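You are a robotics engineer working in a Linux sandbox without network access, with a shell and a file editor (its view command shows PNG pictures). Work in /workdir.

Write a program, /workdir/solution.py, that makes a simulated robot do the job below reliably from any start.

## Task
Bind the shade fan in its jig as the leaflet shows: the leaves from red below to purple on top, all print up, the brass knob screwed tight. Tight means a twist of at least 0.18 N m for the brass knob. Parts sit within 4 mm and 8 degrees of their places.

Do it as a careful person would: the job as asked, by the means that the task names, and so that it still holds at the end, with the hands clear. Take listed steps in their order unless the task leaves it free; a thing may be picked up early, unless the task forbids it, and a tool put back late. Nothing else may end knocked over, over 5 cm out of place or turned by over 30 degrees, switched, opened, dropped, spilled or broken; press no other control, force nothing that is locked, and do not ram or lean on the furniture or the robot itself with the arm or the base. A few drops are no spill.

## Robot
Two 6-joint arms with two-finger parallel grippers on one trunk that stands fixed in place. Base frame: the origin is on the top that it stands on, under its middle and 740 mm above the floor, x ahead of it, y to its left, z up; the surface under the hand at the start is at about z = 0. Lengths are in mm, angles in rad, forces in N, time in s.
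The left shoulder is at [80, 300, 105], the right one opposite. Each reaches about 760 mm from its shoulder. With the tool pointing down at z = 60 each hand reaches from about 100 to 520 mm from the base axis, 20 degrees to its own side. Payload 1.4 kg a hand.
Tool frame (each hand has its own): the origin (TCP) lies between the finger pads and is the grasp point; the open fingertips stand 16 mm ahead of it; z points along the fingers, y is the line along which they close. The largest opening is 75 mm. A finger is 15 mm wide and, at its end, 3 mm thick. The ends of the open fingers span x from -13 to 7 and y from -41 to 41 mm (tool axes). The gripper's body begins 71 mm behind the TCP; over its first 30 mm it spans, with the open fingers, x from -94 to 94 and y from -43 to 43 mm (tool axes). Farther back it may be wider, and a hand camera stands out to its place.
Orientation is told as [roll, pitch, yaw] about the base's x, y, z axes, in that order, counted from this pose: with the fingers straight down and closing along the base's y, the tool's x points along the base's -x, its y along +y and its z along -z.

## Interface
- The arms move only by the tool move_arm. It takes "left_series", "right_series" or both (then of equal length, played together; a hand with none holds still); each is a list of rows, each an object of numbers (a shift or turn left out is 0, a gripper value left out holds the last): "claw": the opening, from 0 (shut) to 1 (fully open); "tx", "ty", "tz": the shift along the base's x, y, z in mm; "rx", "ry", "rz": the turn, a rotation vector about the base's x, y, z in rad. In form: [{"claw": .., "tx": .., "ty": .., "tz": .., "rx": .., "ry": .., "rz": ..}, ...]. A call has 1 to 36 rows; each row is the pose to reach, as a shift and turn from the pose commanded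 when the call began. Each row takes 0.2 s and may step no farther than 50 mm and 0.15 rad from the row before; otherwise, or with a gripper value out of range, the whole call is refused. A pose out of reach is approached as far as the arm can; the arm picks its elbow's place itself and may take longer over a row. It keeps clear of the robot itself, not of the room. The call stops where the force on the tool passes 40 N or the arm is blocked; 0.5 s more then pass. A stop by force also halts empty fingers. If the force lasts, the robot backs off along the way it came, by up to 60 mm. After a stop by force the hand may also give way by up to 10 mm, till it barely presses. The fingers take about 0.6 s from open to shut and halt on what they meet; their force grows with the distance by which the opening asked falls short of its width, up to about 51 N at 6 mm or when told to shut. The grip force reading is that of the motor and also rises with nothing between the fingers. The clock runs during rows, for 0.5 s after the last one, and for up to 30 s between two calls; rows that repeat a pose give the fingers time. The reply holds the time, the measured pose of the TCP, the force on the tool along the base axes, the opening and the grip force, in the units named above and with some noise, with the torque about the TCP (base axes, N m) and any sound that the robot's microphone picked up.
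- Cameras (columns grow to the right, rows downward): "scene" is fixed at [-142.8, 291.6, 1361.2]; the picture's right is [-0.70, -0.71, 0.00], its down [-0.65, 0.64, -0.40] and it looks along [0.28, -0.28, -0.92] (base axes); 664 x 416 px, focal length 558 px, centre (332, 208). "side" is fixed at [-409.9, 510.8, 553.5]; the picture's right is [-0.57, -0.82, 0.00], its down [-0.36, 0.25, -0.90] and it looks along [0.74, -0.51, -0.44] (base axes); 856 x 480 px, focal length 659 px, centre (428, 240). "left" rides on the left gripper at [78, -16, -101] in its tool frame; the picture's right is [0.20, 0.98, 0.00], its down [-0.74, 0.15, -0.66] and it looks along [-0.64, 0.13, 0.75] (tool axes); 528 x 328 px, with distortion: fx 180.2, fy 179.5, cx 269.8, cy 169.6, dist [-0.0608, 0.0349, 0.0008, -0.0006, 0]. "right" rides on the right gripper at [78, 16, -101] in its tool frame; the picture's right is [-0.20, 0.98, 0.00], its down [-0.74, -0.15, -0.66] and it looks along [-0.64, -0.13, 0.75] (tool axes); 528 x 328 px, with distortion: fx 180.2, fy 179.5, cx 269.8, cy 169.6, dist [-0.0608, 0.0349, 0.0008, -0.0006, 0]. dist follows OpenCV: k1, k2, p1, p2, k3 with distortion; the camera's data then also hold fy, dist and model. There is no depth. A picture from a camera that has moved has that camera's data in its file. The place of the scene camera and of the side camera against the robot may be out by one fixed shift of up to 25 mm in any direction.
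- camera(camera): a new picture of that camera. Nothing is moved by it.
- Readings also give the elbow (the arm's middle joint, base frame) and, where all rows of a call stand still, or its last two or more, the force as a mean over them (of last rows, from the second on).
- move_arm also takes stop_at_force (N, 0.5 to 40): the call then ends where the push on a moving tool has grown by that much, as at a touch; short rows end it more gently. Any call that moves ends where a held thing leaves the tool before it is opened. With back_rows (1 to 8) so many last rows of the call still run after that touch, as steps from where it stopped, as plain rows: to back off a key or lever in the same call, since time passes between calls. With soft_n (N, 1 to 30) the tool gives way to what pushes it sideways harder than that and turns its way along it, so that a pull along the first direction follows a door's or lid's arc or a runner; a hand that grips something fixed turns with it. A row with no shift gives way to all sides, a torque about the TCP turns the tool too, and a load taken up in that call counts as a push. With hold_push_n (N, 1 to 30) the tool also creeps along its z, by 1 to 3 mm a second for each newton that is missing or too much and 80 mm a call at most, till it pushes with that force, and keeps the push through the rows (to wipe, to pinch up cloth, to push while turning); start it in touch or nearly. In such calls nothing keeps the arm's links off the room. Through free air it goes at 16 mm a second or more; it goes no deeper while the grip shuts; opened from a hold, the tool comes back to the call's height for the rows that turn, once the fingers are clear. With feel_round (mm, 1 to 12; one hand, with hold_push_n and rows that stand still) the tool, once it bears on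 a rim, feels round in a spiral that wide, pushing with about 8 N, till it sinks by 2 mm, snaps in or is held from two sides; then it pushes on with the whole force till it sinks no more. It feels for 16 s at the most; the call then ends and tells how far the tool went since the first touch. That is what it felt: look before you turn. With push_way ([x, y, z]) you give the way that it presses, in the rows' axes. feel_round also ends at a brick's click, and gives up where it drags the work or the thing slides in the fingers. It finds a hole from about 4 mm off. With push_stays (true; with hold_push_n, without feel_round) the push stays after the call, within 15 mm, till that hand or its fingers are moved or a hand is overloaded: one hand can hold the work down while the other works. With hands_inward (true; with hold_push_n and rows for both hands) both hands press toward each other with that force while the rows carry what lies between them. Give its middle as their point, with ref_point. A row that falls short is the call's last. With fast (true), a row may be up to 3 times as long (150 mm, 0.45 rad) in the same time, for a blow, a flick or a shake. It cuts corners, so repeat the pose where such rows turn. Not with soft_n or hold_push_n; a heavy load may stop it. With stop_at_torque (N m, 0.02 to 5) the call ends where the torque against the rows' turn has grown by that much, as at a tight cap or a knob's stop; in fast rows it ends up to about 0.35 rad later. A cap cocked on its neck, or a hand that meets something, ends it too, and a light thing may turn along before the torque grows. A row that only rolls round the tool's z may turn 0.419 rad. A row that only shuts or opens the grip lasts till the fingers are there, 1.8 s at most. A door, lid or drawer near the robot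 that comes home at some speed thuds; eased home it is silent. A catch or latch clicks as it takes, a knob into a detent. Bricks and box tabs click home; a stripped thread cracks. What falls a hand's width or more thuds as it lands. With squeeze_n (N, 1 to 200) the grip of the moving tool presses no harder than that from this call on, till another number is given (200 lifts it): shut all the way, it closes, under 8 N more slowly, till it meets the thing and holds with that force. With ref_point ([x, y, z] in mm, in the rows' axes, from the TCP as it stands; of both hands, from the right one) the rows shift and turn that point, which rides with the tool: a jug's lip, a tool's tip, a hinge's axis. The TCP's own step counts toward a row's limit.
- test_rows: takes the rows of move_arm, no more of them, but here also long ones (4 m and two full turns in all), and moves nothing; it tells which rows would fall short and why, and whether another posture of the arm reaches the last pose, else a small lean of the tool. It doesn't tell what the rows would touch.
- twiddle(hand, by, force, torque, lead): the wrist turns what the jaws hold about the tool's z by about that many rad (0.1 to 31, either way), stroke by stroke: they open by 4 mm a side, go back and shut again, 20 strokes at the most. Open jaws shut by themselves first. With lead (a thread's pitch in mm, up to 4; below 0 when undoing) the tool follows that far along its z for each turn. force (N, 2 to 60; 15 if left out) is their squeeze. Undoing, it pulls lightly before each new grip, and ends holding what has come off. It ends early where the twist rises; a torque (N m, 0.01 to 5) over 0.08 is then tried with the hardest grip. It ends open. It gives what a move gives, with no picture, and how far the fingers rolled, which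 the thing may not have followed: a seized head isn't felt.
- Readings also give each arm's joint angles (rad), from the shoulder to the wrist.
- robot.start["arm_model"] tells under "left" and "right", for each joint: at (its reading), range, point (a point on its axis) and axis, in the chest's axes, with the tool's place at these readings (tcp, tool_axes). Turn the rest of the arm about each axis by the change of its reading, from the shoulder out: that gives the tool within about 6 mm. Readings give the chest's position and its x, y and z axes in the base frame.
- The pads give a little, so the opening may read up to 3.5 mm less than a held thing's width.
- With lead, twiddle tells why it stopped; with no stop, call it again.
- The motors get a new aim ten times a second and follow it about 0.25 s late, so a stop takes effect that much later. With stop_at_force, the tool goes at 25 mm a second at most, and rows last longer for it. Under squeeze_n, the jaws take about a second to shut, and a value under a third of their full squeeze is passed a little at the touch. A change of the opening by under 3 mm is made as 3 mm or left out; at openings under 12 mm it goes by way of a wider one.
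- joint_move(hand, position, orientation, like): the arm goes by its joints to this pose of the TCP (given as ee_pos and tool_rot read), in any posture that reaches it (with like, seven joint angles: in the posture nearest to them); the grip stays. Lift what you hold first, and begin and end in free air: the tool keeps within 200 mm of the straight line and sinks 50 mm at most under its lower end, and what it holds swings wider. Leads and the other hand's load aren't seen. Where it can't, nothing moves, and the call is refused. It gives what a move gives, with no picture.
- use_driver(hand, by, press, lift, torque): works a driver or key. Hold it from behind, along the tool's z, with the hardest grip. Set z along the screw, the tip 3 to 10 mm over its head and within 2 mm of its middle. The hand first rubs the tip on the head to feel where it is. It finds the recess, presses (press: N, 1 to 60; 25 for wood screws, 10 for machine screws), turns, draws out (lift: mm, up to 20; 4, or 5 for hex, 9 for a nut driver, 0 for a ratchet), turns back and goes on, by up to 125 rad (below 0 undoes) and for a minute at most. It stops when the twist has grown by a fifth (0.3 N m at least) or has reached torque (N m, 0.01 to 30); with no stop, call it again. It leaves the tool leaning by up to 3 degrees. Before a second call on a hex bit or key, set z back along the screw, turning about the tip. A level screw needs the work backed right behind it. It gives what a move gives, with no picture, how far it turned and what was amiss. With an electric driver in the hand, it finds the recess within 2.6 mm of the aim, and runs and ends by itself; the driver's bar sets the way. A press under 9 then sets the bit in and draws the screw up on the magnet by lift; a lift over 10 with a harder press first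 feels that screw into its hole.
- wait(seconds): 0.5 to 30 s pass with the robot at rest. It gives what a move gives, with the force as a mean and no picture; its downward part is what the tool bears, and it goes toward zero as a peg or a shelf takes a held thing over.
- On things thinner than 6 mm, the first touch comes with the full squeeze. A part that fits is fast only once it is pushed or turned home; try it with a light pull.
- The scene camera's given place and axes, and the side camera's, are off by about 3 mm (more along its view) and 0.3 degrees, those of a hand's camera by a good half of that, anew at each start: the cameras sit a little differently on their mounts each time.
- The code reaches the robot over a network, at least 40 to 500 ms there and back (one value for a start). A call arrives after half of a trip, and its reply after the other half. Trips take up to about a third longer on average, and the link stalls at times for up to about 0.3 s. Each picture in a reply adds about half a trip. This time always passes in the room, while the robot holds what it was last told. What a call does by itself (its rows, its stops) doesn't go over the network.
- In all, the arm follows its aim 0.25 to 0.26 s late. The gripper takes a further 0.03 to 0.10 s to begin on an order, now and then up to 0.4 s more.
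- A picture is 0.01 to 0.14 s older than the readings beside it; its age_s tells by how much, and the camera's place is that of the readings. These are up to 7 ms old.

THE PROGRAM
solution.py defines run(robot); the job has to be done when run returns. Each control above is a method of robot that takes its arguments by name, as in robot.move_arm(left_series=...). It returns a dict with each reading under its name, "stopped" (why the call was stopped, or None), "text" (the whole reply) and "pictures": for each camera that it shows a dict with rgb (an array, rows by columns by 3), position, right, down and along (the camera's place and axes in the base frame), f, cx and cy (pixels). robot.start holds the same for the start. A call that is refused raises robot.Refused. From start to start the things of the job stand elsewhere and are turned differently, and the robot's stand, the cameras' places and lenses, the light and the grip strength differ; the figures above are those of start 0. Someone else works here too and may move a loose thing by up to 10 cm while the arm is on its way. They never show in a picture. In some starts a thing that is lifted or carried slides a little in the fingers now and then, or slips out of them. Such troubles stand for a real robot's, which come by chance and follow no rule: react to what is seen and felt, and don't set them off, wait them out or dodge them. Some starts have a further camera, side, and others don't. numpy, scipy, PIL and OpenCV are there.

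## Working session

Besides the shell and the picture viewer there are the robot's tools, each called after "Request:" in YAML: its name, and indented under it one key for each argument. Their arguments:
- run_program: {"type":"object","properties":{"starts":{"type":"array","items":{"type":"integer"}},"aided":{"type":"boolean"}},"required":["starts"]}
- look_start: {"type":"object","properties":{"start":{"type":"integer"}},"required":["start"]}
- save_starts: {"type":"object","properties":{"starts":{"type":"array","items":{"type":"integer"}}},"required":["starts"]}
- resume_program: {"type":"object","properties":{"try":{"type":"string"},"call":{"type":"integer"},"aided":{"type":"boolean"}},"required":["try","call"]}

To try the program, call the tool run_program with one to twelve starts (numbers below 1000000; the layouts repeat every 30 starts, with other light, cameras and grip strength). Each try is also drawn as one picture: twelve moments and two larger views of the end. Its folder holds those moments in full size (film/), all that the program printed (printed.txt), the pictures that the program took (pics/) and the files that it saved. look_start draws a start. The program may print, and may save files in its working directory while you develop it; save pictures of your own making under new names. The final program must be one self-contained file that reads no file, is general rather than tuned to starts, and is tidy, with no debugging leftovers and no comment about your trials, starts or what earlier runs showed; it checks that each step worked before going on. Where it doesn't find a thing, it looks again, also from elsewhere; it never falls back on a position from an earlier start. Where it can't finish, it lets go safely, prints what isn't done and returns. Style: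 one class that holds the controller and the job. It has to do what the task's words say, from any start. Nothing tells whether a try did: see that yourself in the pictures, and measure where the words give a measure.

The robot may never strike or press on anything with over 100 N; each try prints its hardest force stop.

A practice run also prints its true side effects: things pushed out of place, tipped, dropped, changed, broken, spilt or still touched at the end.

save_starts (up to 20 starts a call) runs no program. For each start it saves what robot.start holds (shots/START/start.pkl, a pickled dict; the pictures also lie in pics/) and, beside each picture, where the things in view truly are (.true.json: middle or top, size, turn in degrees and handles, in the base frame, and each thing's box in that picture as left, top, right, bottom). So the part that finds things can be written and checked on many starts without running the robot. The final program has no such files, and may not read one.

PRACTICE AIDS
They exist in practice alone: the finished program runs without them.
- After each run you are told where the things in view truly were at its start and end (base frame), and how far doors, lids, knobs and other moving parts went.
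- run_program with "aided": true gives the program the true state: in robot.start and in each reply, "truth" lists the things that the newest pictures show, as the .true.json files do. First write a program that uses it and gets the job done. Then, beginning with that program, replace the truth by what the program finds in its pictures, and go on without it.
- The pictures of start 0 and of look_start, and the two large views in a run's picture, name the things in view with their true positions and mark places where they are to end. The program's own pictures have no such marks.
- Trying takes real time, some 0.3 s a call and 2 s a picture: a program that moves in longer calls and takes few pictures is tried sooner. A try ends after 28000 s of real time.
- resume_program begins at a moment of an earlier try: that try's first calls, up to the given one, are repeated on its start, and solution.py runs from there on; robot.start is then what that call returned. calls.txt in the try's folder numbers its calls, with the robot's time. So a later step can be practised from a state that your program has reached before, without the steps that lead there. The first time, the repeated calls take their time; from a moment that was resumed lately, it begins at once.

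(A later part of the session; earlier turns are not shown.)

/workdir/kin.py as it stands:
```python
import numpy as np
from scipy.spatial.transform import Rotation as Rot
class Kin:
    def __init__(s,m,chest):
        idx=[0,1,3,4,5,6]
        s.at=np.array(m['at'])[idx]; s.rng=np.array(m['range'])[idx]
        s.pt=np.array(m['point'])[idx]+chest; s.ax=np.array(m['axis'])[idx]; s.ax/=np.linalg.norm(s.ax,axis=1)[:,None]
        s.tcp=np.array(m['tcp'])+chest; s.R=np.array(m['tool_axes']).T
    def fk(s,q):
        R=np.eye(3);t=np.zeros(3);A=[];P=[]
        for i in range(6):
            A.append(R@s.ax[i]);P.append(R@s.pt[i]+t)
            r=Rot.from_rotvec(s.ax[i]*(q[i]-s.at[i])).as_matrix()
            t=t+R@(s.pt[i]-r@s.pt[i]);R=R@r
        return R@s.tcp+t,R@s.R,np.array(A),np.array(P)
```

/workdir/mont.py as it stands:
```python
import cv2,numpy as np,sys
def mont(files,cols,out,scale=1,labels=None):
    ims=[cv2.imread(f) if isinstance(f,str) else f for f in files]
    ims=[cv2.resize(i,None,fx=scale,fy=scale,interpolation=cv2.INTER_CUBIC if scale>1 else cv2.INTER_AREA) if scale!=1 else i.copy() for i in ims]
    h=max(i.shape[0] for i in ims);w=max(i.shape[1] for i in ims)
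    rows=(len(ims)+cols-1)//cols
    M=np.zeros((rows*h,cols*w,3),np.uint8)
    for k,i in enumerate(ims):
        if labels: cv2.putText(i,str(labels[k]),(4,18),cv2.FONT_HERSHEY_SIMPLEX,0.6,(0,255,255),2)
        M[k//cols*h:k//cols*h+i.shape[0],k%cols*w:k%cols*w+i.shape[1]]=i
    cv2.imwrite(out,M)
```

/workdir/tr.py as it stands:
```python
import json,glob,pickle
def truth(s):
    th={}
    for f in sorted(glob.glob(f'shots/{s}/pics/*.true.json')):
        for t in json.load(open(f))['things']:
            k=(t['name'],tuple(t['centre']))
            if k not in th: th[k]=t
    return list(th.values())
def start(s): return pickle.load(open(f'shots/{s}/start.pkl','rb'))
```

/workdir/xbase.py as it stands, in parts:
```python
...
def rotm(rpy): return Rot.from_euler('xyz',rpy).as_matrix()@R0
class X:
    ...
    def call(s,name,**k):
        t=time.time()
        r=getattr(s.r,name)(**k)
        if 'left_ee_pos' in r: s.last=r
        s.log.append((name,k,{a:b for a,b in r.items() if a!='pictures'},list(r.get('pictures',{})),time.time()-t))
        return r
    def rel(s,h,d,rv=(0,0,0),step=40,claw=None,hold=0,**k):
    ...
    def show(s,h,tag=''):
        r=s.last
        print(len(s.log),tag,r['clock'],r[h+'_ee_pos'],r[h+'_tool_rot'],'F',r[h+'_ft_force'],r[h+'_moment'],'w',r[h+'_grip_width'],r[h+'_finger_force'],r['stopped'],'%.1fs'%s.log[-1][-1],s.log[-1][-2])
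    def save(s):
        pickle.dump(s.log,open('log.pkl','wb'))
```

View /workdir/v/a.png

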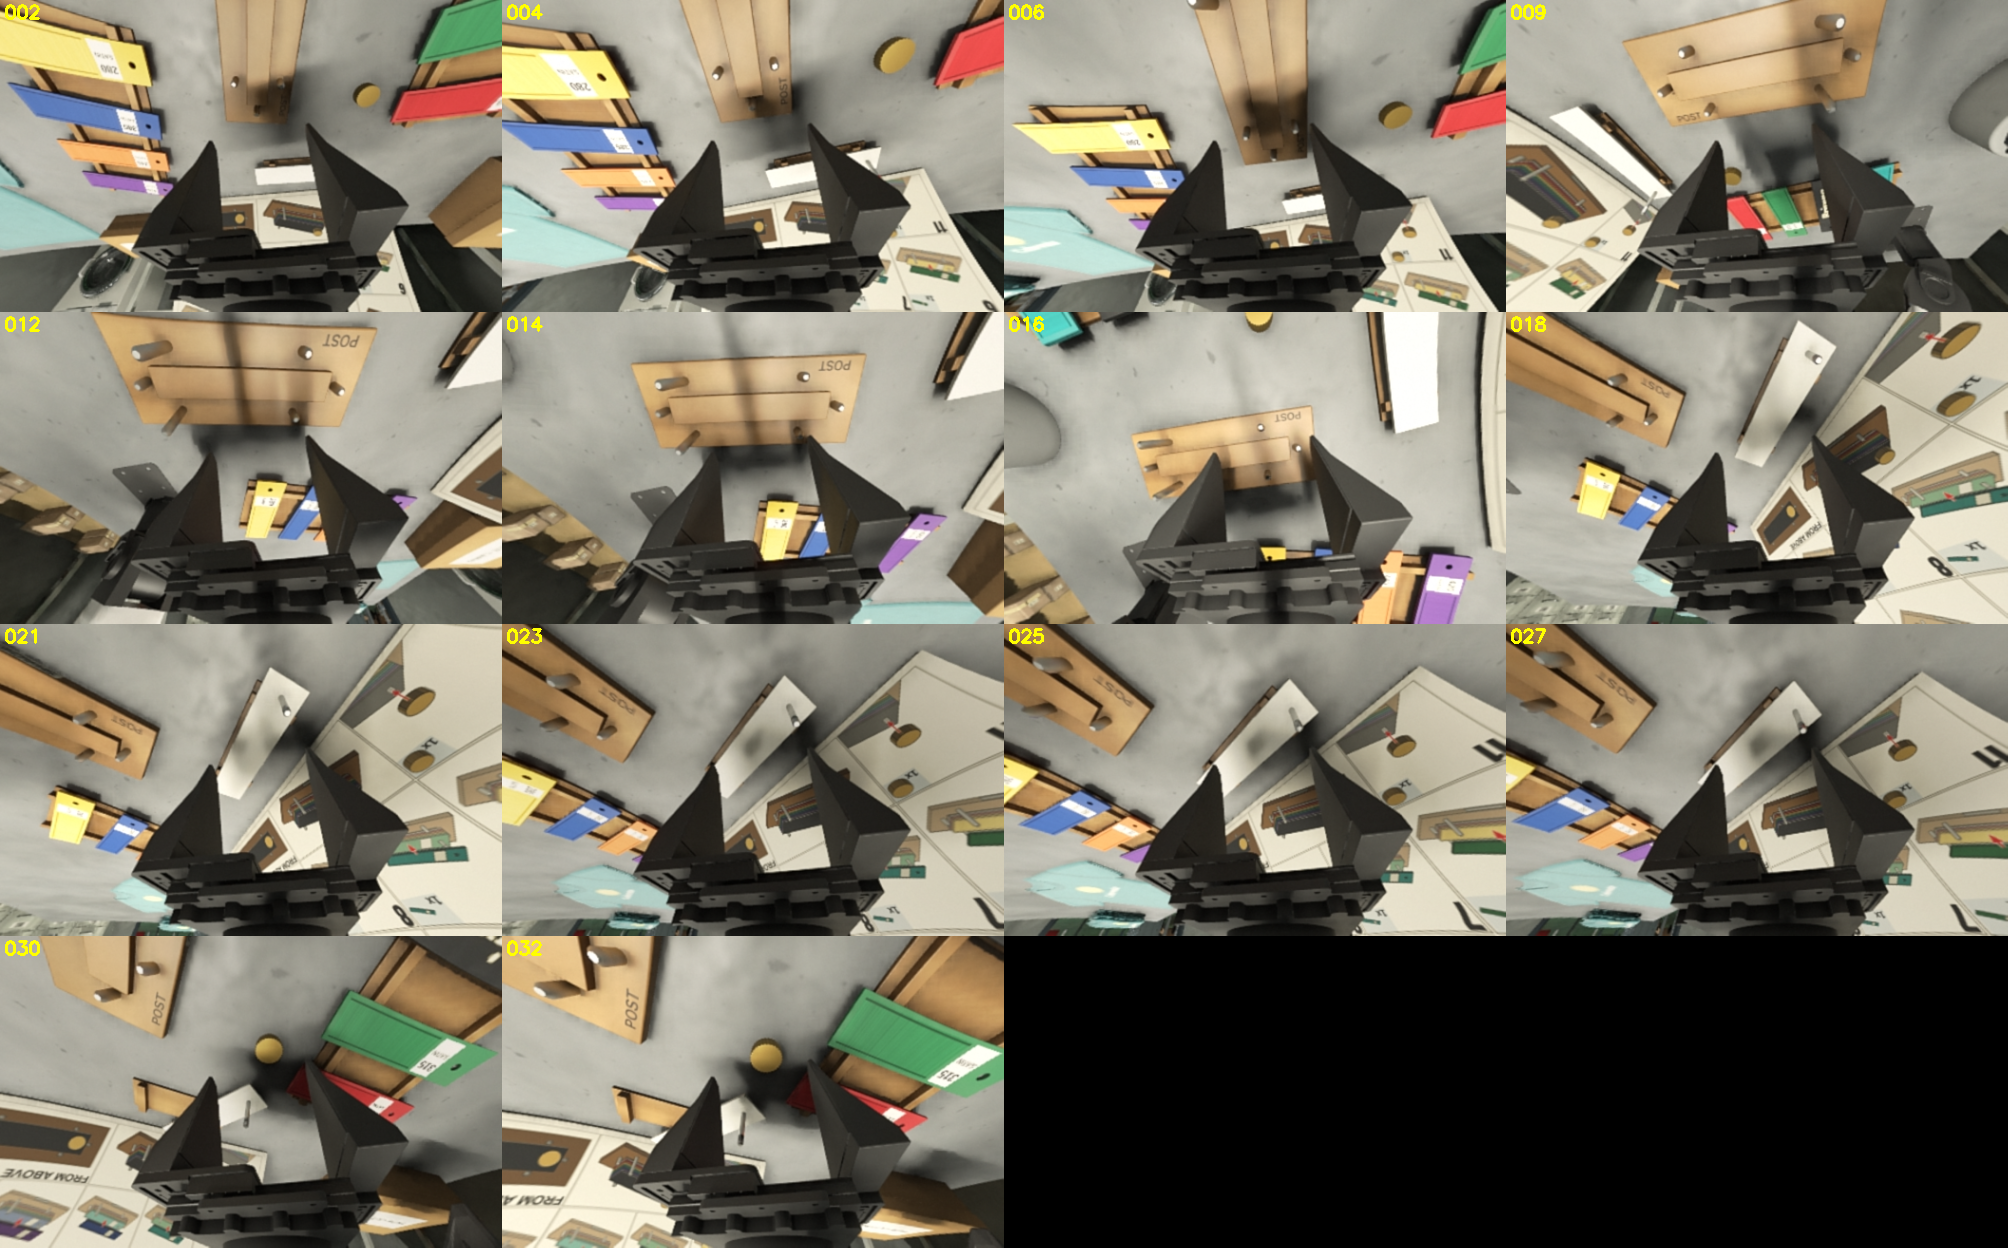

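```bash
cd /workdir; cat > zoom.py <<'E'
import cv2,numpy as np
def zoom(f,x0,y0,x1,y1,sc,grid=10):
    im=cv2.imread(f) if isinstance(f,str) else f
    c=cv2.resize(im[y0:y1,x0:x1],None,fx=sc,fy=sc,interpolation=cv2.INTER_CUBIC)
    if grid:
        for x in range((x0//grid+1)*grid,x1,grid):
            u=int((x-x0+.5)*sc);cv2.line(c,(u,0),(u,6),(255,0,0),1)
            if x%(2*grid)==0: cv2.putText(c,str(x),(u-12,18),0,0.4,(255,0,0),1)
        for y in range((y0//grid+1)*grid,y1,grid):
            u=int((y-y0+.5)*sc);cv2.line(c,(0,u),(6,u),(255,0,0),1)
            if y%(2*grid)==0: cv2.putText(c,str(y),(8,u+4),0,0.4,(255,0,0),1)
    return c
E
python3 -c "
from mont import *;from zoom import *
d='runs/005_start0/pics/'
mont([zoom(d+'012_right.png',90,0,410,140,5,0),zoom(d+'009_right.png',110,0,430,140,5,0)],1,'v/a.png')
"
```

```text
(no output)
```

View /workdir/v/a.png

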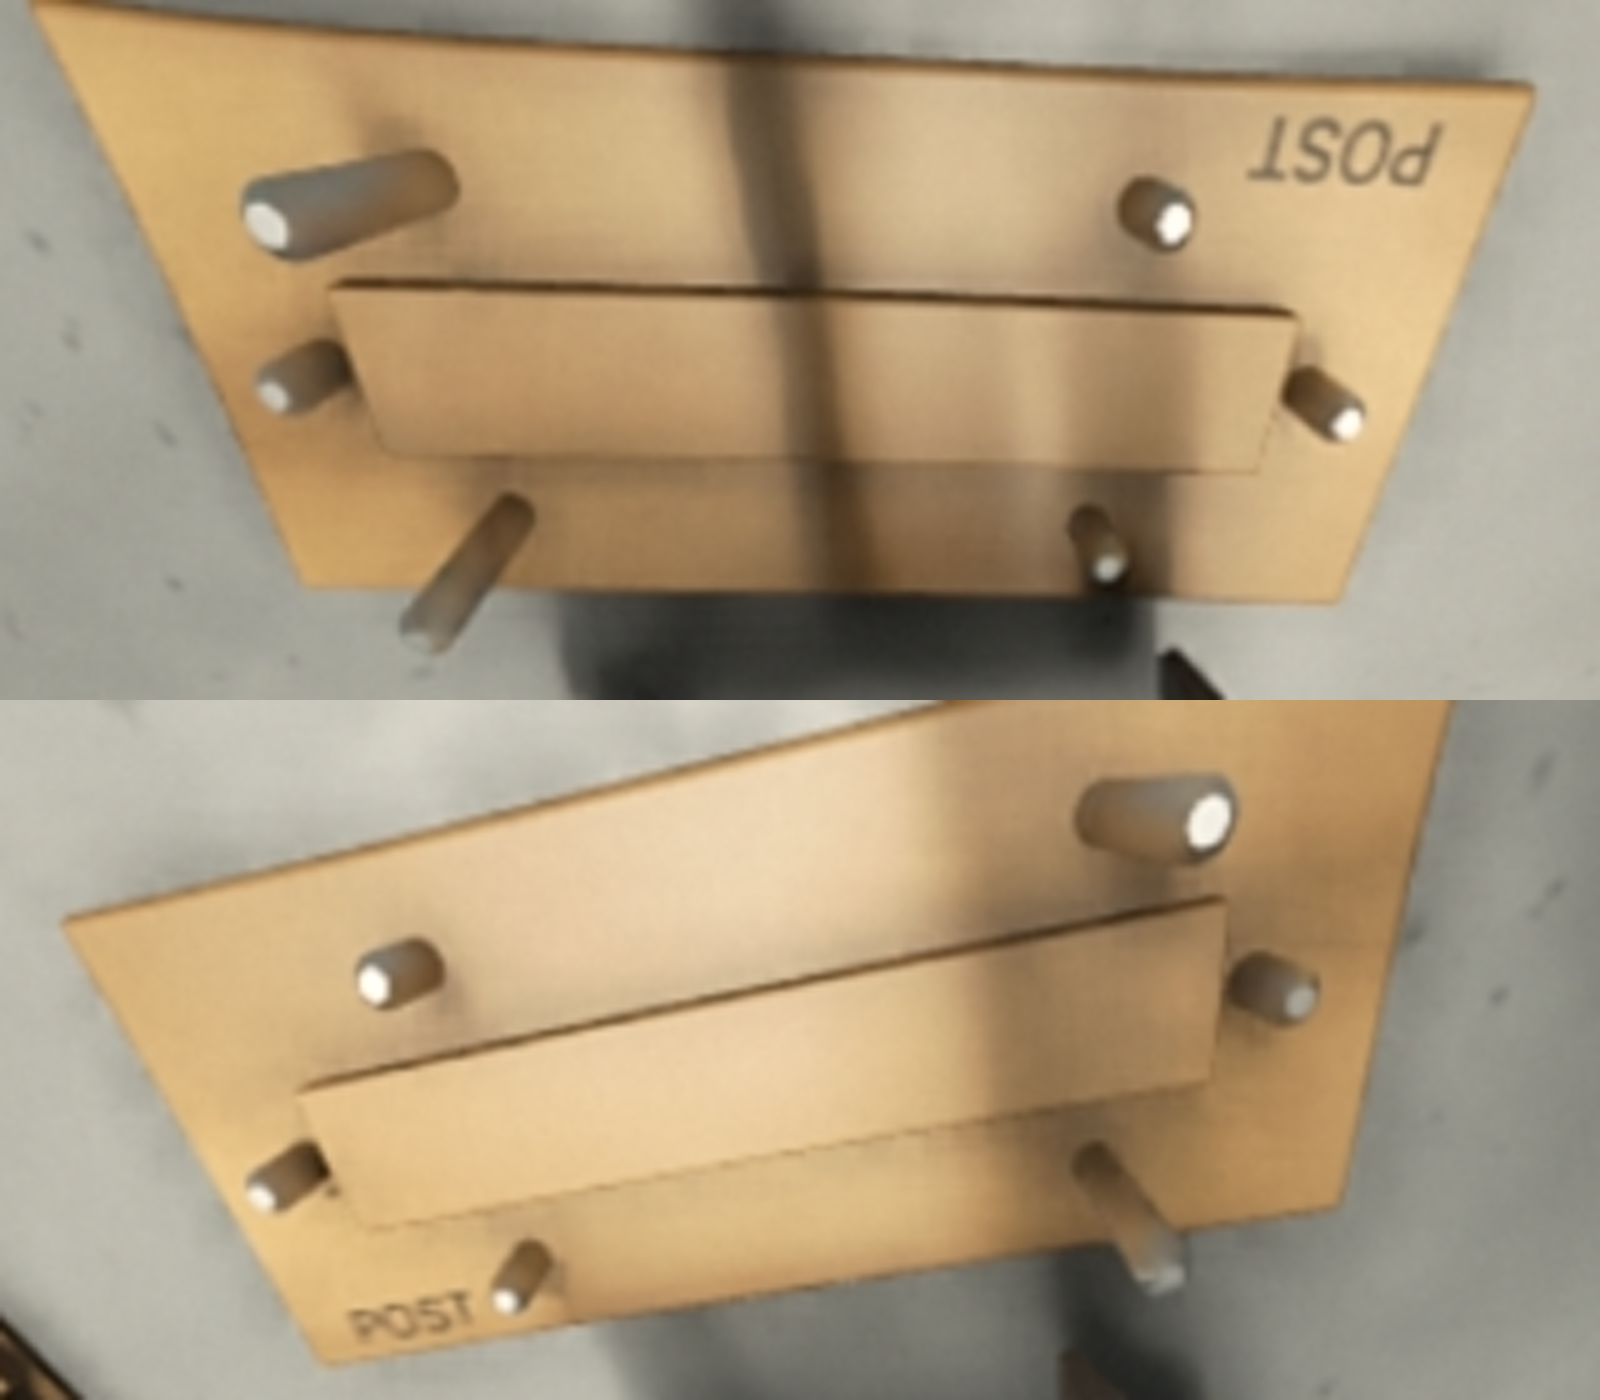

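```bash
cd /workdir; cat > ba.py <<'E'
import numpy as np,cv2,json
from scipy.optimize import least_squares
from scipy.spatial.transform import Rotation as Rot
def cam(f):
    j=json.load(open(f));return j
def proj(j,P,R=None,p=None):
    if R is None: R=np.array([j['right'],j['down'],j['along']]);p=np.array(j['position'])
    K=np.array([[j['f'],0,j['cx']],[0,j.get('fy',j['f']),j['cy']],[0,0,1]])
    Q=(np.atleast_2d(P)-p)@R.T
    return cv2.projectPoints(Q.astype(float),np.zeros(3),np.zeros(3),K,np.array(j.get('dist',[0]*5),float))[0][:,0]
A=np.array([(35,10),(1535,97),(1338,603),(303,586),(330,293),(1299,319),(1258,472),(388,453),(267,226),(425,637),(272,393),(1174,222),(1107,566),(1347,424)],float)
A=(A+.5)/5-.5+(90,0)
B=np.array([(1340,1203),(327,1364),(63,925),(np.nan,np.nan),(1210,1080),(368,1230),(298,1095),(1227,905),(1160,1275),(1210,820),(1299,1001),(507,1299),(373,985),(261,1196)],float)
B=(B-(0,700)+.5)/5-.5+(110,0)
def model(v):
    x0,x1,sx0,sx1,sy,sz,tx,ty,tz,ex1,px,py,pz,ex0=v
    zb=12
    return np.array([(x1,-42.5,zb),(x1-215,-42.5,zb),(x1-215,42.5,zb),(x1,42.5,zb),(sx1,-sy,sz),(sx0,-sy,sz),(sx0,sy,sz),(sx1,sy,sz),(tx,-ty,tz),(tx,ty,tz),(ex1,0,pz),(px,-py,pz),(px,py,pz),(ex0,0,pz)])
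js=[cam('runs/005_start0/pics/012_right.json'),cam('runs/005_start0/pics/009_right.json')]
Rj=Rot.from_euler('z',168,degrees=True).as_matrix()
def res(v):
    m=v[:14].copy();m[1]=107.5
    P=model(m)@Rj.T+(237,-124,0);r=[]
    for k,(j,U) in enumerate(zip(js,(A,B))):
        d=v[14+6*k:20+6*k]
        R=np.array([j['right'],j['down'],j['along']])@Rot.from_rotvec(d[:3]).as_matrix().T
        r.append(np.nan_to_num(proj(j,P,R,np.array(j['position'])+d[3:])-U).ravel())
    return np.concatenate(r+[v[:2]*1e-6])
if __name__=='__main__':
  s=least_squares(res,np.r_[0,0,-75,75,13,18,55,26,64,85,-55,26,30,-85,np.zeros(12)])
  print(dict(zip('x0,x1,sx0,sx1,sy,sz,tx,ty,tz,ex1,px,py,pz,ex0'.split(','),s.x[:14].round(2))),s.x[14:].round(3).reshape(2,6),s.fun.round(1))
E
python3 ba.py
```

```text
{'x0': np.float64(0.0), 'x1': np.float64(0.0), 'sx0': np.float64(-79.71), 'sx1': np.float64(78.78), 'sy': np.float64(12.67), 'sz': np.float64(18.1), 'tx': np.float64(61.84), 'ty': np.float64(27.3), 'tz': np.float64(58.64), 'ex1': np.float64(87.66), 'px': np.float64(-52.29), 'py': np.float64(26.93), 'pz': np.float64(29.27), 'ex0': np.float64(-88.51)} [[-0.03  -0.007  0.03  -4.49   2.465 -1.456]
 [ 0.005 -0.035  0.024  1.87  -1.746  0.604]] [-0.5 -0.4 -0.2 -1.2 -1.1  0.9  1.4  0.5  0.3 -0.2 -0.1  0.5 -0.5  0.2
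 -0.2  0.   0.4 -0.5 -0.6  0.3  0.7  0.5 -0.1  0.2  0.1  0.2  0.4 -0.
 -0.9  1.   0.7  0.2 -0.2 -0.2  0.   0.  -0.1 -0.3 -0.5 -0.1 -0.2  0.
  0.1 -0.4  1.3  0.  -1.   0.3  0.6 -0.3  0.  -0.1 -0.  -0.1  0.5  0.1
  0.   0. ]
```

```bash
cd /workdir; python3 -c "
from mont import *
S=[1,3,4,7,8,10,12,13,14,17,19,21,22,24,26,28]
mont([f'shots/{s}/pics/000_{\"left\" if s in (9,13,15,21,24,29) else \"right\"}.png' for s in S],4,'v/a.png',0.9,S)
"
```

```text
(no output)
```

View /workdir/v/a.png

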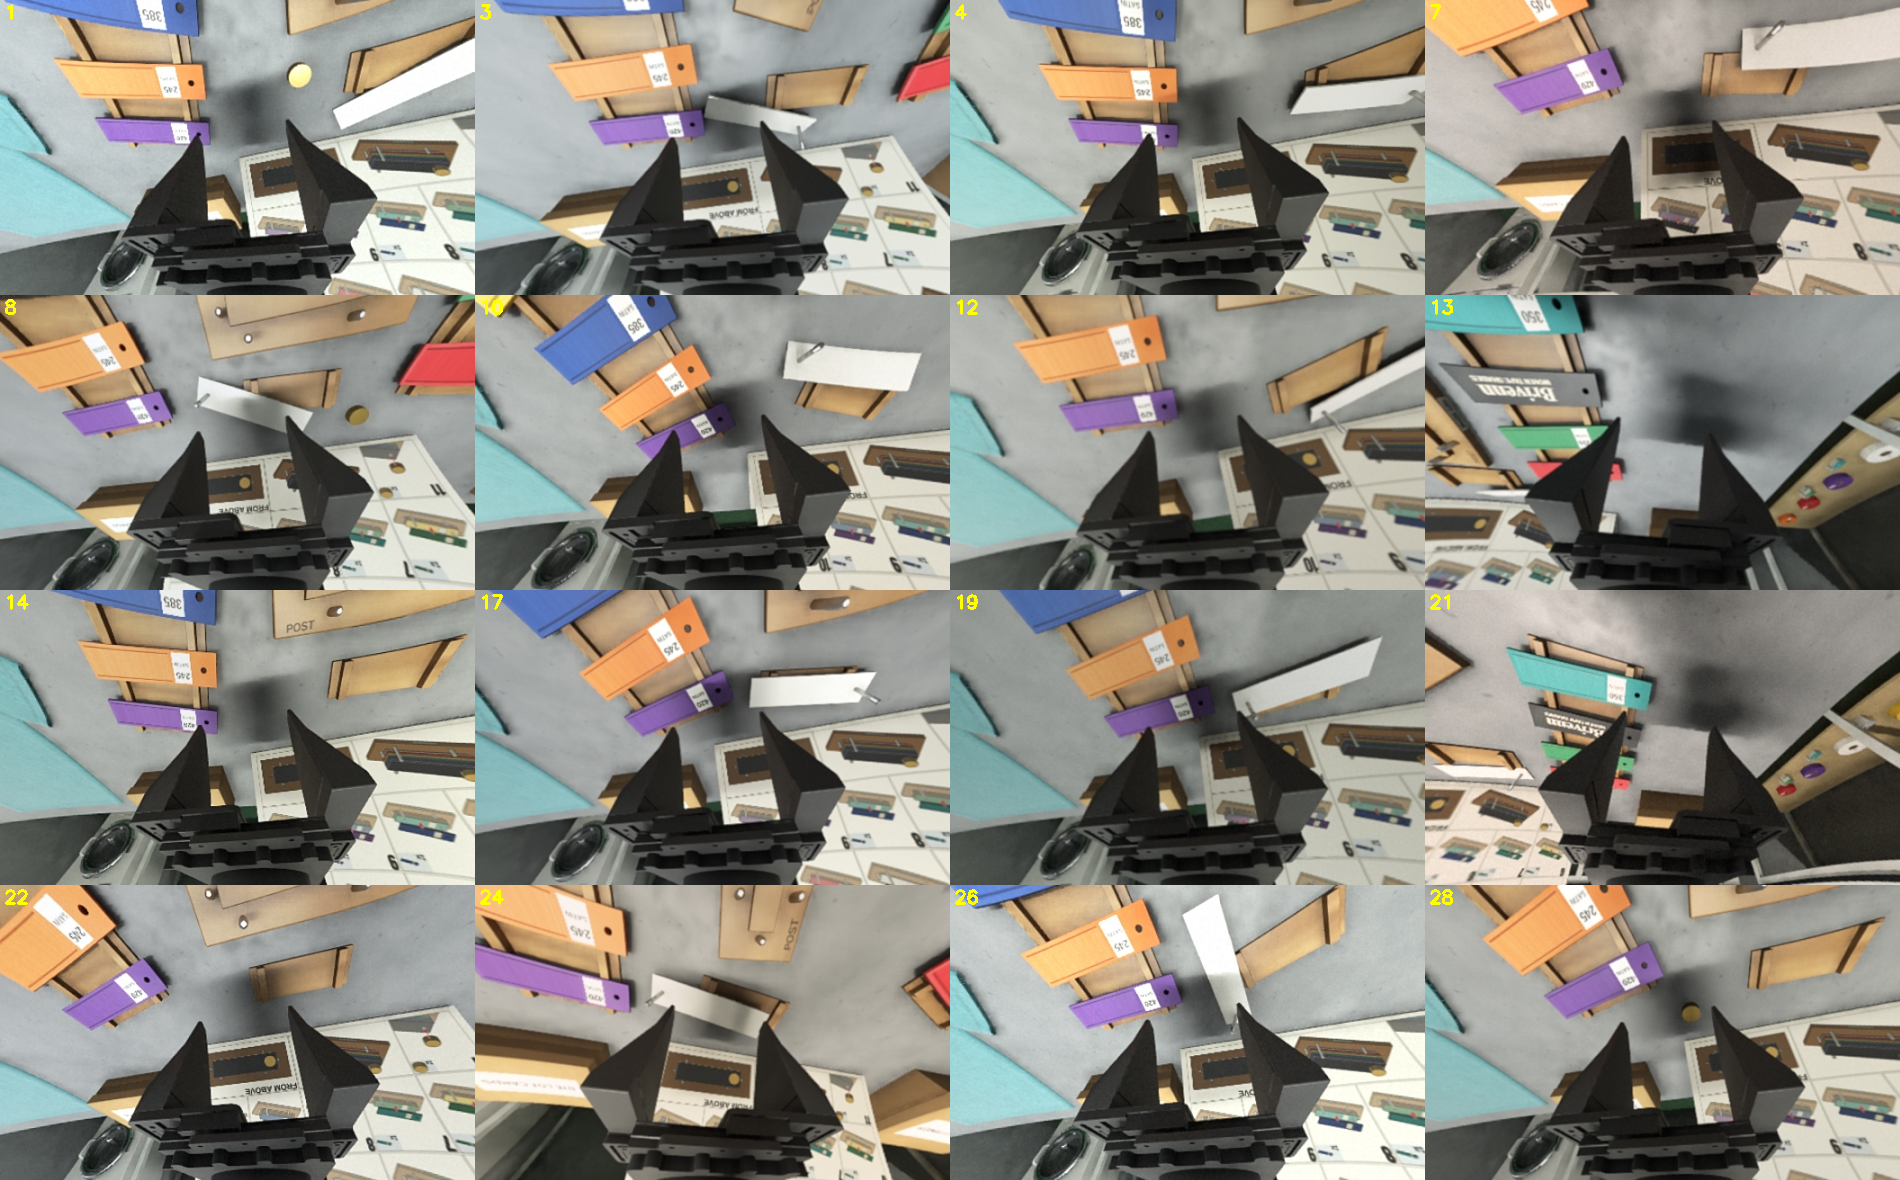

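```bash
cd /workdir
cat > dev.py <<'E'
import json,cv2,numpy as np,glob,pickle
def load(f):
    f=f.replace('.png','').replace('.json','')
    j=json.load(open(f+'.json'))
    j={k:(np.array(v) if isinstance(v,list) else v) for k,v in j.items()}
    j['rgb']=cv2.imread(f+'.png')[:,:,::-1].copy()
    return j
E
cat > cal.py <<'E'
import numpy as np,cv2
from scipy.optimize import least_squares
from scipy.spatial.transform import Rotation as Rot
from dev import load
class View:
    def __init__(s,pic):
        s.rgb=pic['rgb']; s.img=pic['rgb'].astype(np.float32)
        R=np.array([pic['right'],pic['down'],pic['along']],float);u,_,vt=np.linalg.svd(R);s.R=u@vt
        s.p=np.array(pic['position'],float)
        s.f=np.array([pic['f'],pic.get('fy',pic['f'])]);s.c=np.array([pic['cx'],pic['cy']])-.5
        s.k=np.array(pic.get('dist',np.zeros(5)),float)
    def project(s,P,d=np.zeros(6)):
        Q=(P-s.p)@s.R.T
        x,y=Q[...,0]/Q[...,2],Q[...,1]/Q[...,2];r=x*x+y*y
        g=1+r*(s.k[0]+d[4]+r*(s.k[1]+d[5]))
        return np.stack([x*g+2*s.k[2]*x*y+s.k[3]*(r+2*x*x),y*g+s.k[2]*(r+2*y*y)+2*s.k[3]*x*y],-1)*(s.f+d[:2])+s.c+d[2:4]
    def sample(s,uv):
        uv=uv.astype(np.float32);sh=uv.shape[:-1];uv=uv.reshape(-1,sh[-1],2)
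        return cv2.remap(s.img,uv[...,0],uv[...,1],cv2.INTER_CUBIC,borderMode=cv2.BORDER_REPLICATE).reshape(sh+(3,))
def seg(a,b,n,m=.04):
    a,b=np.array(a,float),np.array(b,float);t=np.linspace(m,1-m,n)[:,None]
    return a+(b-a)*t,np.tile((b-a)/np.linalg.norm(b-a),(n,1))
def circ(c,r,n):
    a=np.arange(n)*2*np.pi/n
    return np.array(c)+r*np.c_[np.cos(a),np.sin(a),0*a],np.c_[-np.sin(a),np.cos(a),0*a]
def measure(v,X,T,reach):
    u=v.project(X);t=v.project(X+.1*T)-u;t/=np.linalg.norm(t,axis=1)[:,None];n=np.c_[t[:,1],-t[:,0]]
    o=np.arange(-reach-1,reach+1.01,.125)
    pr=sum(v.sample(u[:,None]+n[:,None]*o[None,:,None]+t[:,None]*k) for k in(-.7,0,.7))/3
    g=np.linalg.norm(pr[:,8:]-pr[:,:-8],axis=2);o=o[4:-4]
    k=np.argmax(g*np.exp(-.5*(o/reach)**2),1)
    for _ in range(6):
        i=np.arange(len(k));k=np.clip(k,1,len(o)-2);k=k+(g[i,k+1]>g[i,k])-((g[i,k-1]>g[i,k])&(g[i,k+1]<=g[i,k]))
    ok=(g[i,k]>12)&(abs(o[k])<reach)&(u[:,0]>4)&(u[:,0]<523)&(u[:,1]>3)&(u[:,1]<135)
    return u+n*o[k][:,None],n,ok
E
cat > cal_jig.py <<'E'
from cal import *
from mont import mont
names='L W zb sx0 sx1 sy sz tx ty tz ex1 px py pz ex0 rp rt ch'.split()
v0=np.array([107.5,42.5,12,-79.7,78.8,12.7,18,61.8,27.3,58.6,87.7,-52.3,27,29.3,-88.5,4,2.1,3.5])
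def model(v,cam):
    L,W,zb,sx0,sx1,sy,sz,tx,ty,tz,ex1,px,py,pz,ex0,rp,rt,ch=v
    E=[]
    c=[(L,-W),(L,W),(-L,W),(-L,-W)]
    for i in range(4): E.append(seg(c[i]+(zb,),c[(i+1)%4]+(zb,),40 if i%2 else 20))
    for i in range(4): E.append(seg(c[i]+(0,),c[(i+1)%4]+(0,),40 if i%2 else 20))
    c=[(sx1,-sy),(sx1,sy),(sx0,sy),(sx0,-sy)]
    for i in range(4): E.append(seg(c[i]+(sz,),c[(i+1)%4]+(sz,),30 if i%2 else 6,.1))
    for x,y,z in((tx,ty,tz),(tx,-ty,tz),(ex1,0,pz),(px,py,pz),(px,-py,pz),(ex0,0,pz)):
        E.append(circ((x,y,z),rt,10))
        d=cam[:2]-(x,y);D=np.linalg.norm(d);a=np.arctan2(d[1],d[0]);b=np.arccos(rp/D)
        for s in(1,-1):
            q=(x+rp*np.cos(a+s*b),y+rp*np.sin(a+s*b));E.append(seg(q+(zb,),q+(z-ch,),8,.15))
    return E
def vis(v,cam,view,R,t):
    E=model(v,cam);m=[np.ones(len(e[0]),bool) for e in E]
    N=[(1,0),(0,1),(-1,0),(0,-1)]
    for i in range(4):
        w=np.dot(N[i],cam[:2])-v[i%2]
        a=view.project(E[i][0]@R.T+t);b=view.project(E[i+4][0]@R.T+t);tt=np.gradient(a,axis=0);tt/=np.linalg.norm(tt,axis=1)[:,None]
        gap=abs((a-b)[:,0]*tt[:,1]-(a-b)[:,1]*tt[:,0])
        m[i]&=(w<0)|(gap>3);m[i+4]&=(w>0)&(gap>3)
    return np.concatenate(m)
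F=[f'runs/005_start0/pics/{k:03d}_right' for k in(2,4,6,9,12,14,16,18,21,23,30,32)]+[f'runs/004_start0/pics/{k:03d}_right' for k in(5,7,10)]
V=[View(load(f)) for f in F]
Rj=Rot.from_euler('z',168,degrees=True).as_matrix();tj=np.array([237,-124,0.])
def pose(d,view):
    r=Rot.from_rotvec(d[:3]).as_matrix();return r@Rj,r@(tj-view.p)+view.p+d[3:]
def pts(v,d,view):
    R,t=pose(d,view);E=model(v,R.T@(view.p-t))
    return np.concatenate([e[0] for e in E])@R.T+t,np.concatenate([e[1] for e in E])@R.T
D=np.zeros((len(V),6))
for k,view in enumerate(V):
    best=None
    wood=(view.img[...,0]-view.img[...,2])/(view.img.sum(2)+30)
    for tr in range(25):
        d=np.r_[np.random.randn(3)*.02,np.zeros(3)]
        for reach in(8,6,4,3,2,1.5):
            X,T=pts(v0,d,view);U,n,ok=measure(view,X,T,reach);R,t=pose(d,view);ok&=vis(v0,R.T@(view.p-t),view,R,t)
            if reach>3: ok[312:]=False
            d=least_squares(lambda d:np.r_[((view.project(pts(v0,d,view)[0])-U)*n).sum(1)[ok],d[:3]/.03,d[3:]/5],d,loss='cauchy',f_scale=reach/4,max_nfev=4,x_scale=[.01]*3+[1]*3).x
        sc=(abs(((view.project(pts(v0,d,view)[0])-U)*n).sum(1)[ok])<.6).sum()
        if best is None or sc>best[0]: best=sc,d
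    D[k]=best[1];print(F[k],best[0],D[k].round(3))
np.save('D.npy',D)
for lens in(0,1):
  v=v0.copy();dl=np.zeros(6)
  for it in range(3):
    M=[]
    for k,view in enumerate(V):
        X,T=pts(v,D[k],view);U,n,ok=measure(view,X,T,1.8);R,t=pose(D[k],view);ok&=vis(v,R.T@(view.p-t),view,R,t);M.append((U,n,ok))
    def res(z):
        v=z[:18];dl=z[18:24];D=z[24:].reshape(-1,6)
        return np.concatenate([((view.project(pts(v,D[k],view)[0],dl)-M[k][0])*M[k][1]).sum(1)[M[k][2]] for k,view in enumerate(V)]+[[(v[0]-107.5)*100],(v-v0)*.01,dl*(1e-3 if lens else 1e4)])
    s=least_squares(res,np.r_[v,dl,D.ravel()],loss='cauchy',f_scale=.3,max_nfev=8,x_scale='jac');v=s.x[:18];dl=s.x[18:24];D=s.x[24:].reshape(-1,6)
  print({a:round(float(b),2) for a,b in zip(names,v)},dl.round(3),np.median(abs(s.fun)))
ims=[]
for k,view in enumerate(V[:8]):
    im=cv2.resize(view.rgb[:160,:,::-1],None,fx=2,fy=2,interpolation=cv2.INTER_CUBIC)
    for u,ok in zip(view.project(pts(v,D[k],view)[0],dl),M[k][2]): cv2.circle(im,(int((u[0]+.5)*2),int((u[1]+.5)*2)),1,(0,0,255) if ok else (255,0,0),-1)
    ims.append(im)
mont(ims,2,'v/a.png')
E
time python3 cal_jig.py
```

```text
runs/005_start0/pics/002_right 133 [-2.700e-02  8.000e-03 -2.700e-02 -2.330e+00  1.358e+01 -4.100e-01]
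runs/005_start0/pics/004_right 138 [ 0.006 -0.008 -0.037 -2.952  5.41  -1.788]
runs/005_start0/pics/006_right 89 [-8.000e-03  4.000e-03 -2.600e-02 -5.200e-02  8.065e+00 -5.430e-01]
runs/005_start0/pics/009_right 253 [-4.000e-03  2.200e-02 -2.500e-02 -4.128e+00  2.286e+00 -7.320e-01]
runs/005_start0/pics/012_right 242 [ 3.600e-02  3.000e-03 -3.000e-02  3.820e+00 -3.899e+00  1.809e+00]
runs/005_start0/pics/014_right 257 [ 0.03   0.006 -0.029  4.298 -3.069  2.164]
runs/005_start0/pics/016_right 81 [ 0.006  0.009 -0.028  3.199 -0.012  4.3  ]
runs/005_start0/pics/018_right 121 [ 4.000e-03  3.000e-02 -3.000e-02  3.100e+00  2.269e+00 -6.237e+00]
runs/005_start0/pics/021_right 79 [-0.014  0.032 -0.037  8.265  6.993 -1.48 ]
runs/005_start0/pics/023_right 93 [-1.000e-03  2.200e-02 -2.800e-02 -1.600e-01  2.798e+00 -5.813e+00]
runs/005_start0/pics/030_right 94 [ 5.000e-03  1.800e-02 -3.500e-02 -5.364e+00  5.916e+00  6.099e+00]
runs/005_start0/pics/032_right 76 [-0.01   0.029 -0.037 -4.555  8.321  5.113]
runs/004_start0/pics/005_right 154 [ 0.036 -0.026 -0.023 -7.912  0.346 -5.449]
runs/004_start0/pics/007_right 106 [-2.000e-03  2.000e-02 -2.600e-02  2.552e+00  6.800e+00  1.008e+00]
runs/004_start0/pics/010_right 154 [-1.000e-03  2.500e-02 -3.000e-02 -3.927e+00  3.155e+00 -1.016e+00]
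{'L': 107.5, 'W': 41.82, 'zb': 10.66, 'sx0': -78.21, 'sx1': 78.08, 'sy': 12.49, 'sz': 18.81, 'tx': 60.26, 'ty': 26.05, 'tz': 62.78, 'ex1': 85.58, 'px': -50.44, 'py': 26.18, 'pz': 31.84, 'ex0': -85.52, 'rp': 3.92, 'rt': 2.02, 'ch': 8.51} [ 0.  0. -0. -0. -0. -0.] 0.18117844896280688
{'L': 107.5, 'W': 42.3, 'zb': 10.58, 'sx0': -78.55, 'sx1': 78.28, 'sy': 12.57, 'sz': 18.62, 'tx': 61.24, 'ty': 27.6, 'tz': 60.31, 'ex1': 85.51, 'px': -50.43, 'py': 26.41, 'pz': 31.48, 'ex0': -85.77, 'rp': 3.89, 'rt': 2.01, 'ch': 80.26} [ 0.466 -0.34  -0.323 -0.017 -0.009  0.002] 0.2334403796313846/workdir/cal_jig.py:15: RuntimeWarning: invalid value encountered in arccos
  d=cam[:2]-(x,y);D=np.linalg.norm(d);a=np.arctan2(d[1],d[0]);b=np.arccos(rp/D)

real	2m21.542s
user	2m22.946s
sys	0m1.572s
```

View /workdir/v/a.png

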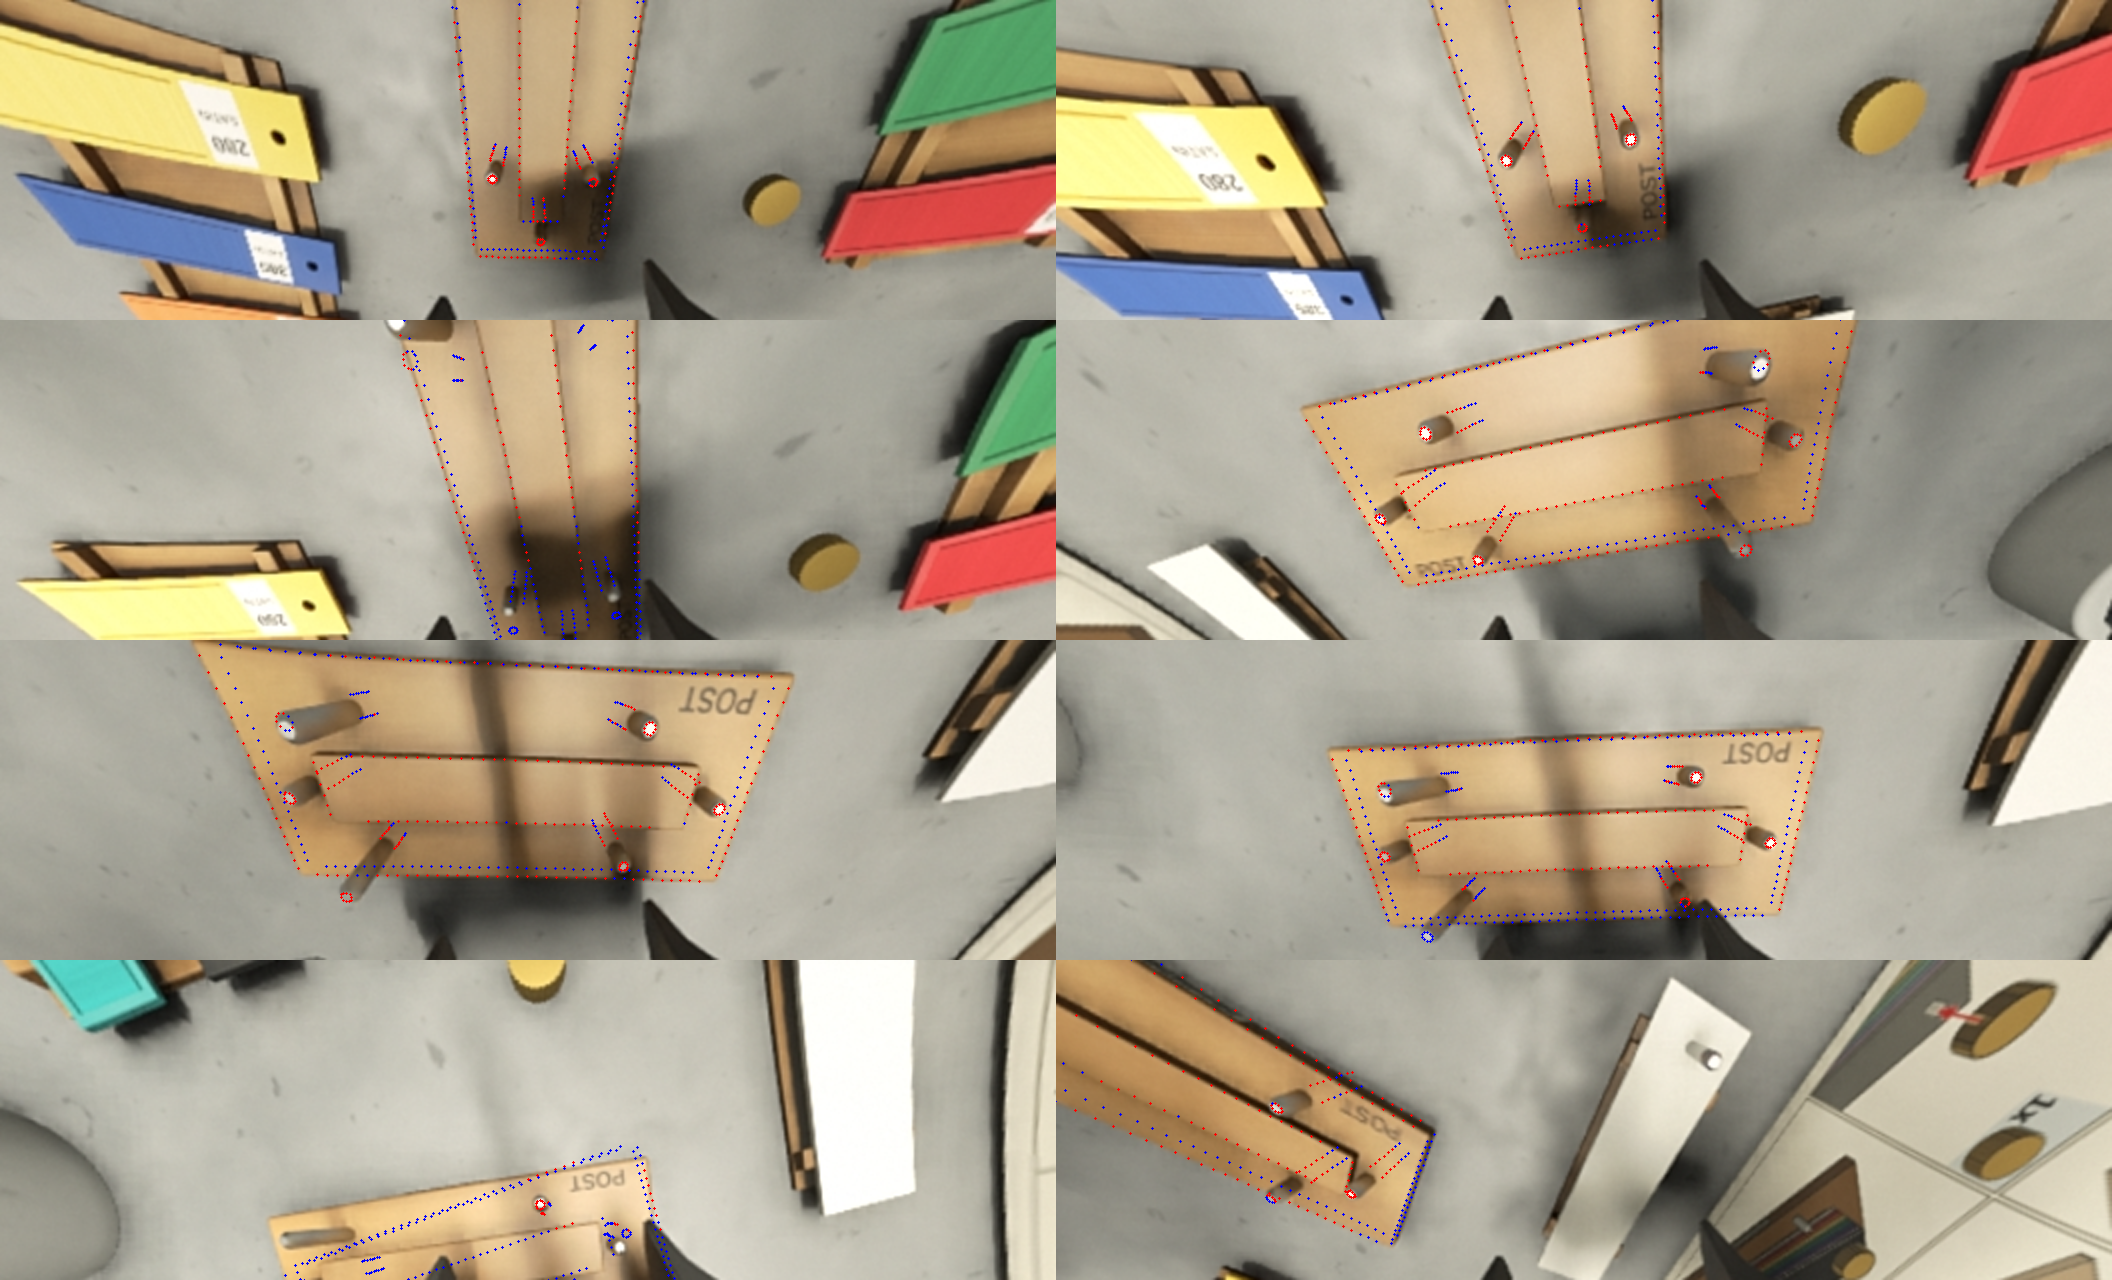

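```bash
cd /workdir
cat xbase.py kin.py > solution.py; cat >> solution.py <<'E'
def run(robot):
    x=X(robot)
    h='right'
    K=Kin(robot.start['arm_model'][h],np.array([0,0,105.]))
    jig=[t for t in robot.start['truth'] if t['name']=='binding jig'][0]
    def q(): return np.array(x.last[h+'_joint angles'])[[0,1,3,4,5,6]]
    c=np.array(jig['centre'])
    yaw=np.radians((jig['yaw']+90+45)%180-45)
    p=np.array([c[0]+25*np.cos(yaw),c[1]+25*np.sin(yaw),110])
    x.rel(h,(0,0,20))
    r=x.call('joint_move',hand=h,position=list(map(float,p)),orientation=[0,0,float(yaw)]);x.show(h,p)
    qc=q()
    for i in range(10):
        P,R,A,O=K.fk(qc);J=np.r_[np.cross(A,P-O).T,A.T]
        qc=qc+np.linalg.solve(J,np.r_[p-P,Rot.from_matrix(rotm([0,0,yaw])@R.T).as_rotvec()])
    st={'qc':qc}
    rec=[]
    def cmd(Q,pic=False,tag=''):
        P0,R0_,_,_=K.fk(st['qc']);rows=[]
        for qq in Q:
            P,R,_,_=K.fk(qq)
            rows.append(dict(zip(('tx','ty','tz','rx','ry','rz'),map(float,np.r_[P-P0,Rot.from_matrix(R@R0_.T).as_rotvec()]))))
        x.call('move_arm',right_series=rows);st['qc']=Q[-1]
        pc=x.call('camera',camera=h)['pictures'][h] if pic else None
        rec.append((tag,Q[-1],{k:v for k,v in x.last.items() if k not in('truth','pictures')},pc))
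        print(tag,((Q[-1]-qc)*1000).round(),((q()-qc)*1000).round())
    sg=np.array([1,1,-1,1,1,1])
    a=0
    for d in [1]*10+[-1]*20+[1]*20+[-1]*10:
        a+=d*0.003
        cmd([qc+a*sg],True,'sweep')
    rng=np.random.default_rng(0)
    for n in (8,8,8,14,14,14):
        t=qc+rng.uniform(-.02,.02,6)
        cmd([t+sg*0.025*(1-i/n)*(-1)**i for i in range(n+1)],True,'dither%d'%n)
    for n in range(6):
        t=qc+rng.uniform(-.06,.06,6)
        cmd([(st['qc']+t)/2,t],True,'step')
        cmd([t,t],False,'hold')
    pickle.dump((qc,rec,robot.start['arm_model'],jig),open('rec.pkl','wb'))
E
```

```text
(no output)
```

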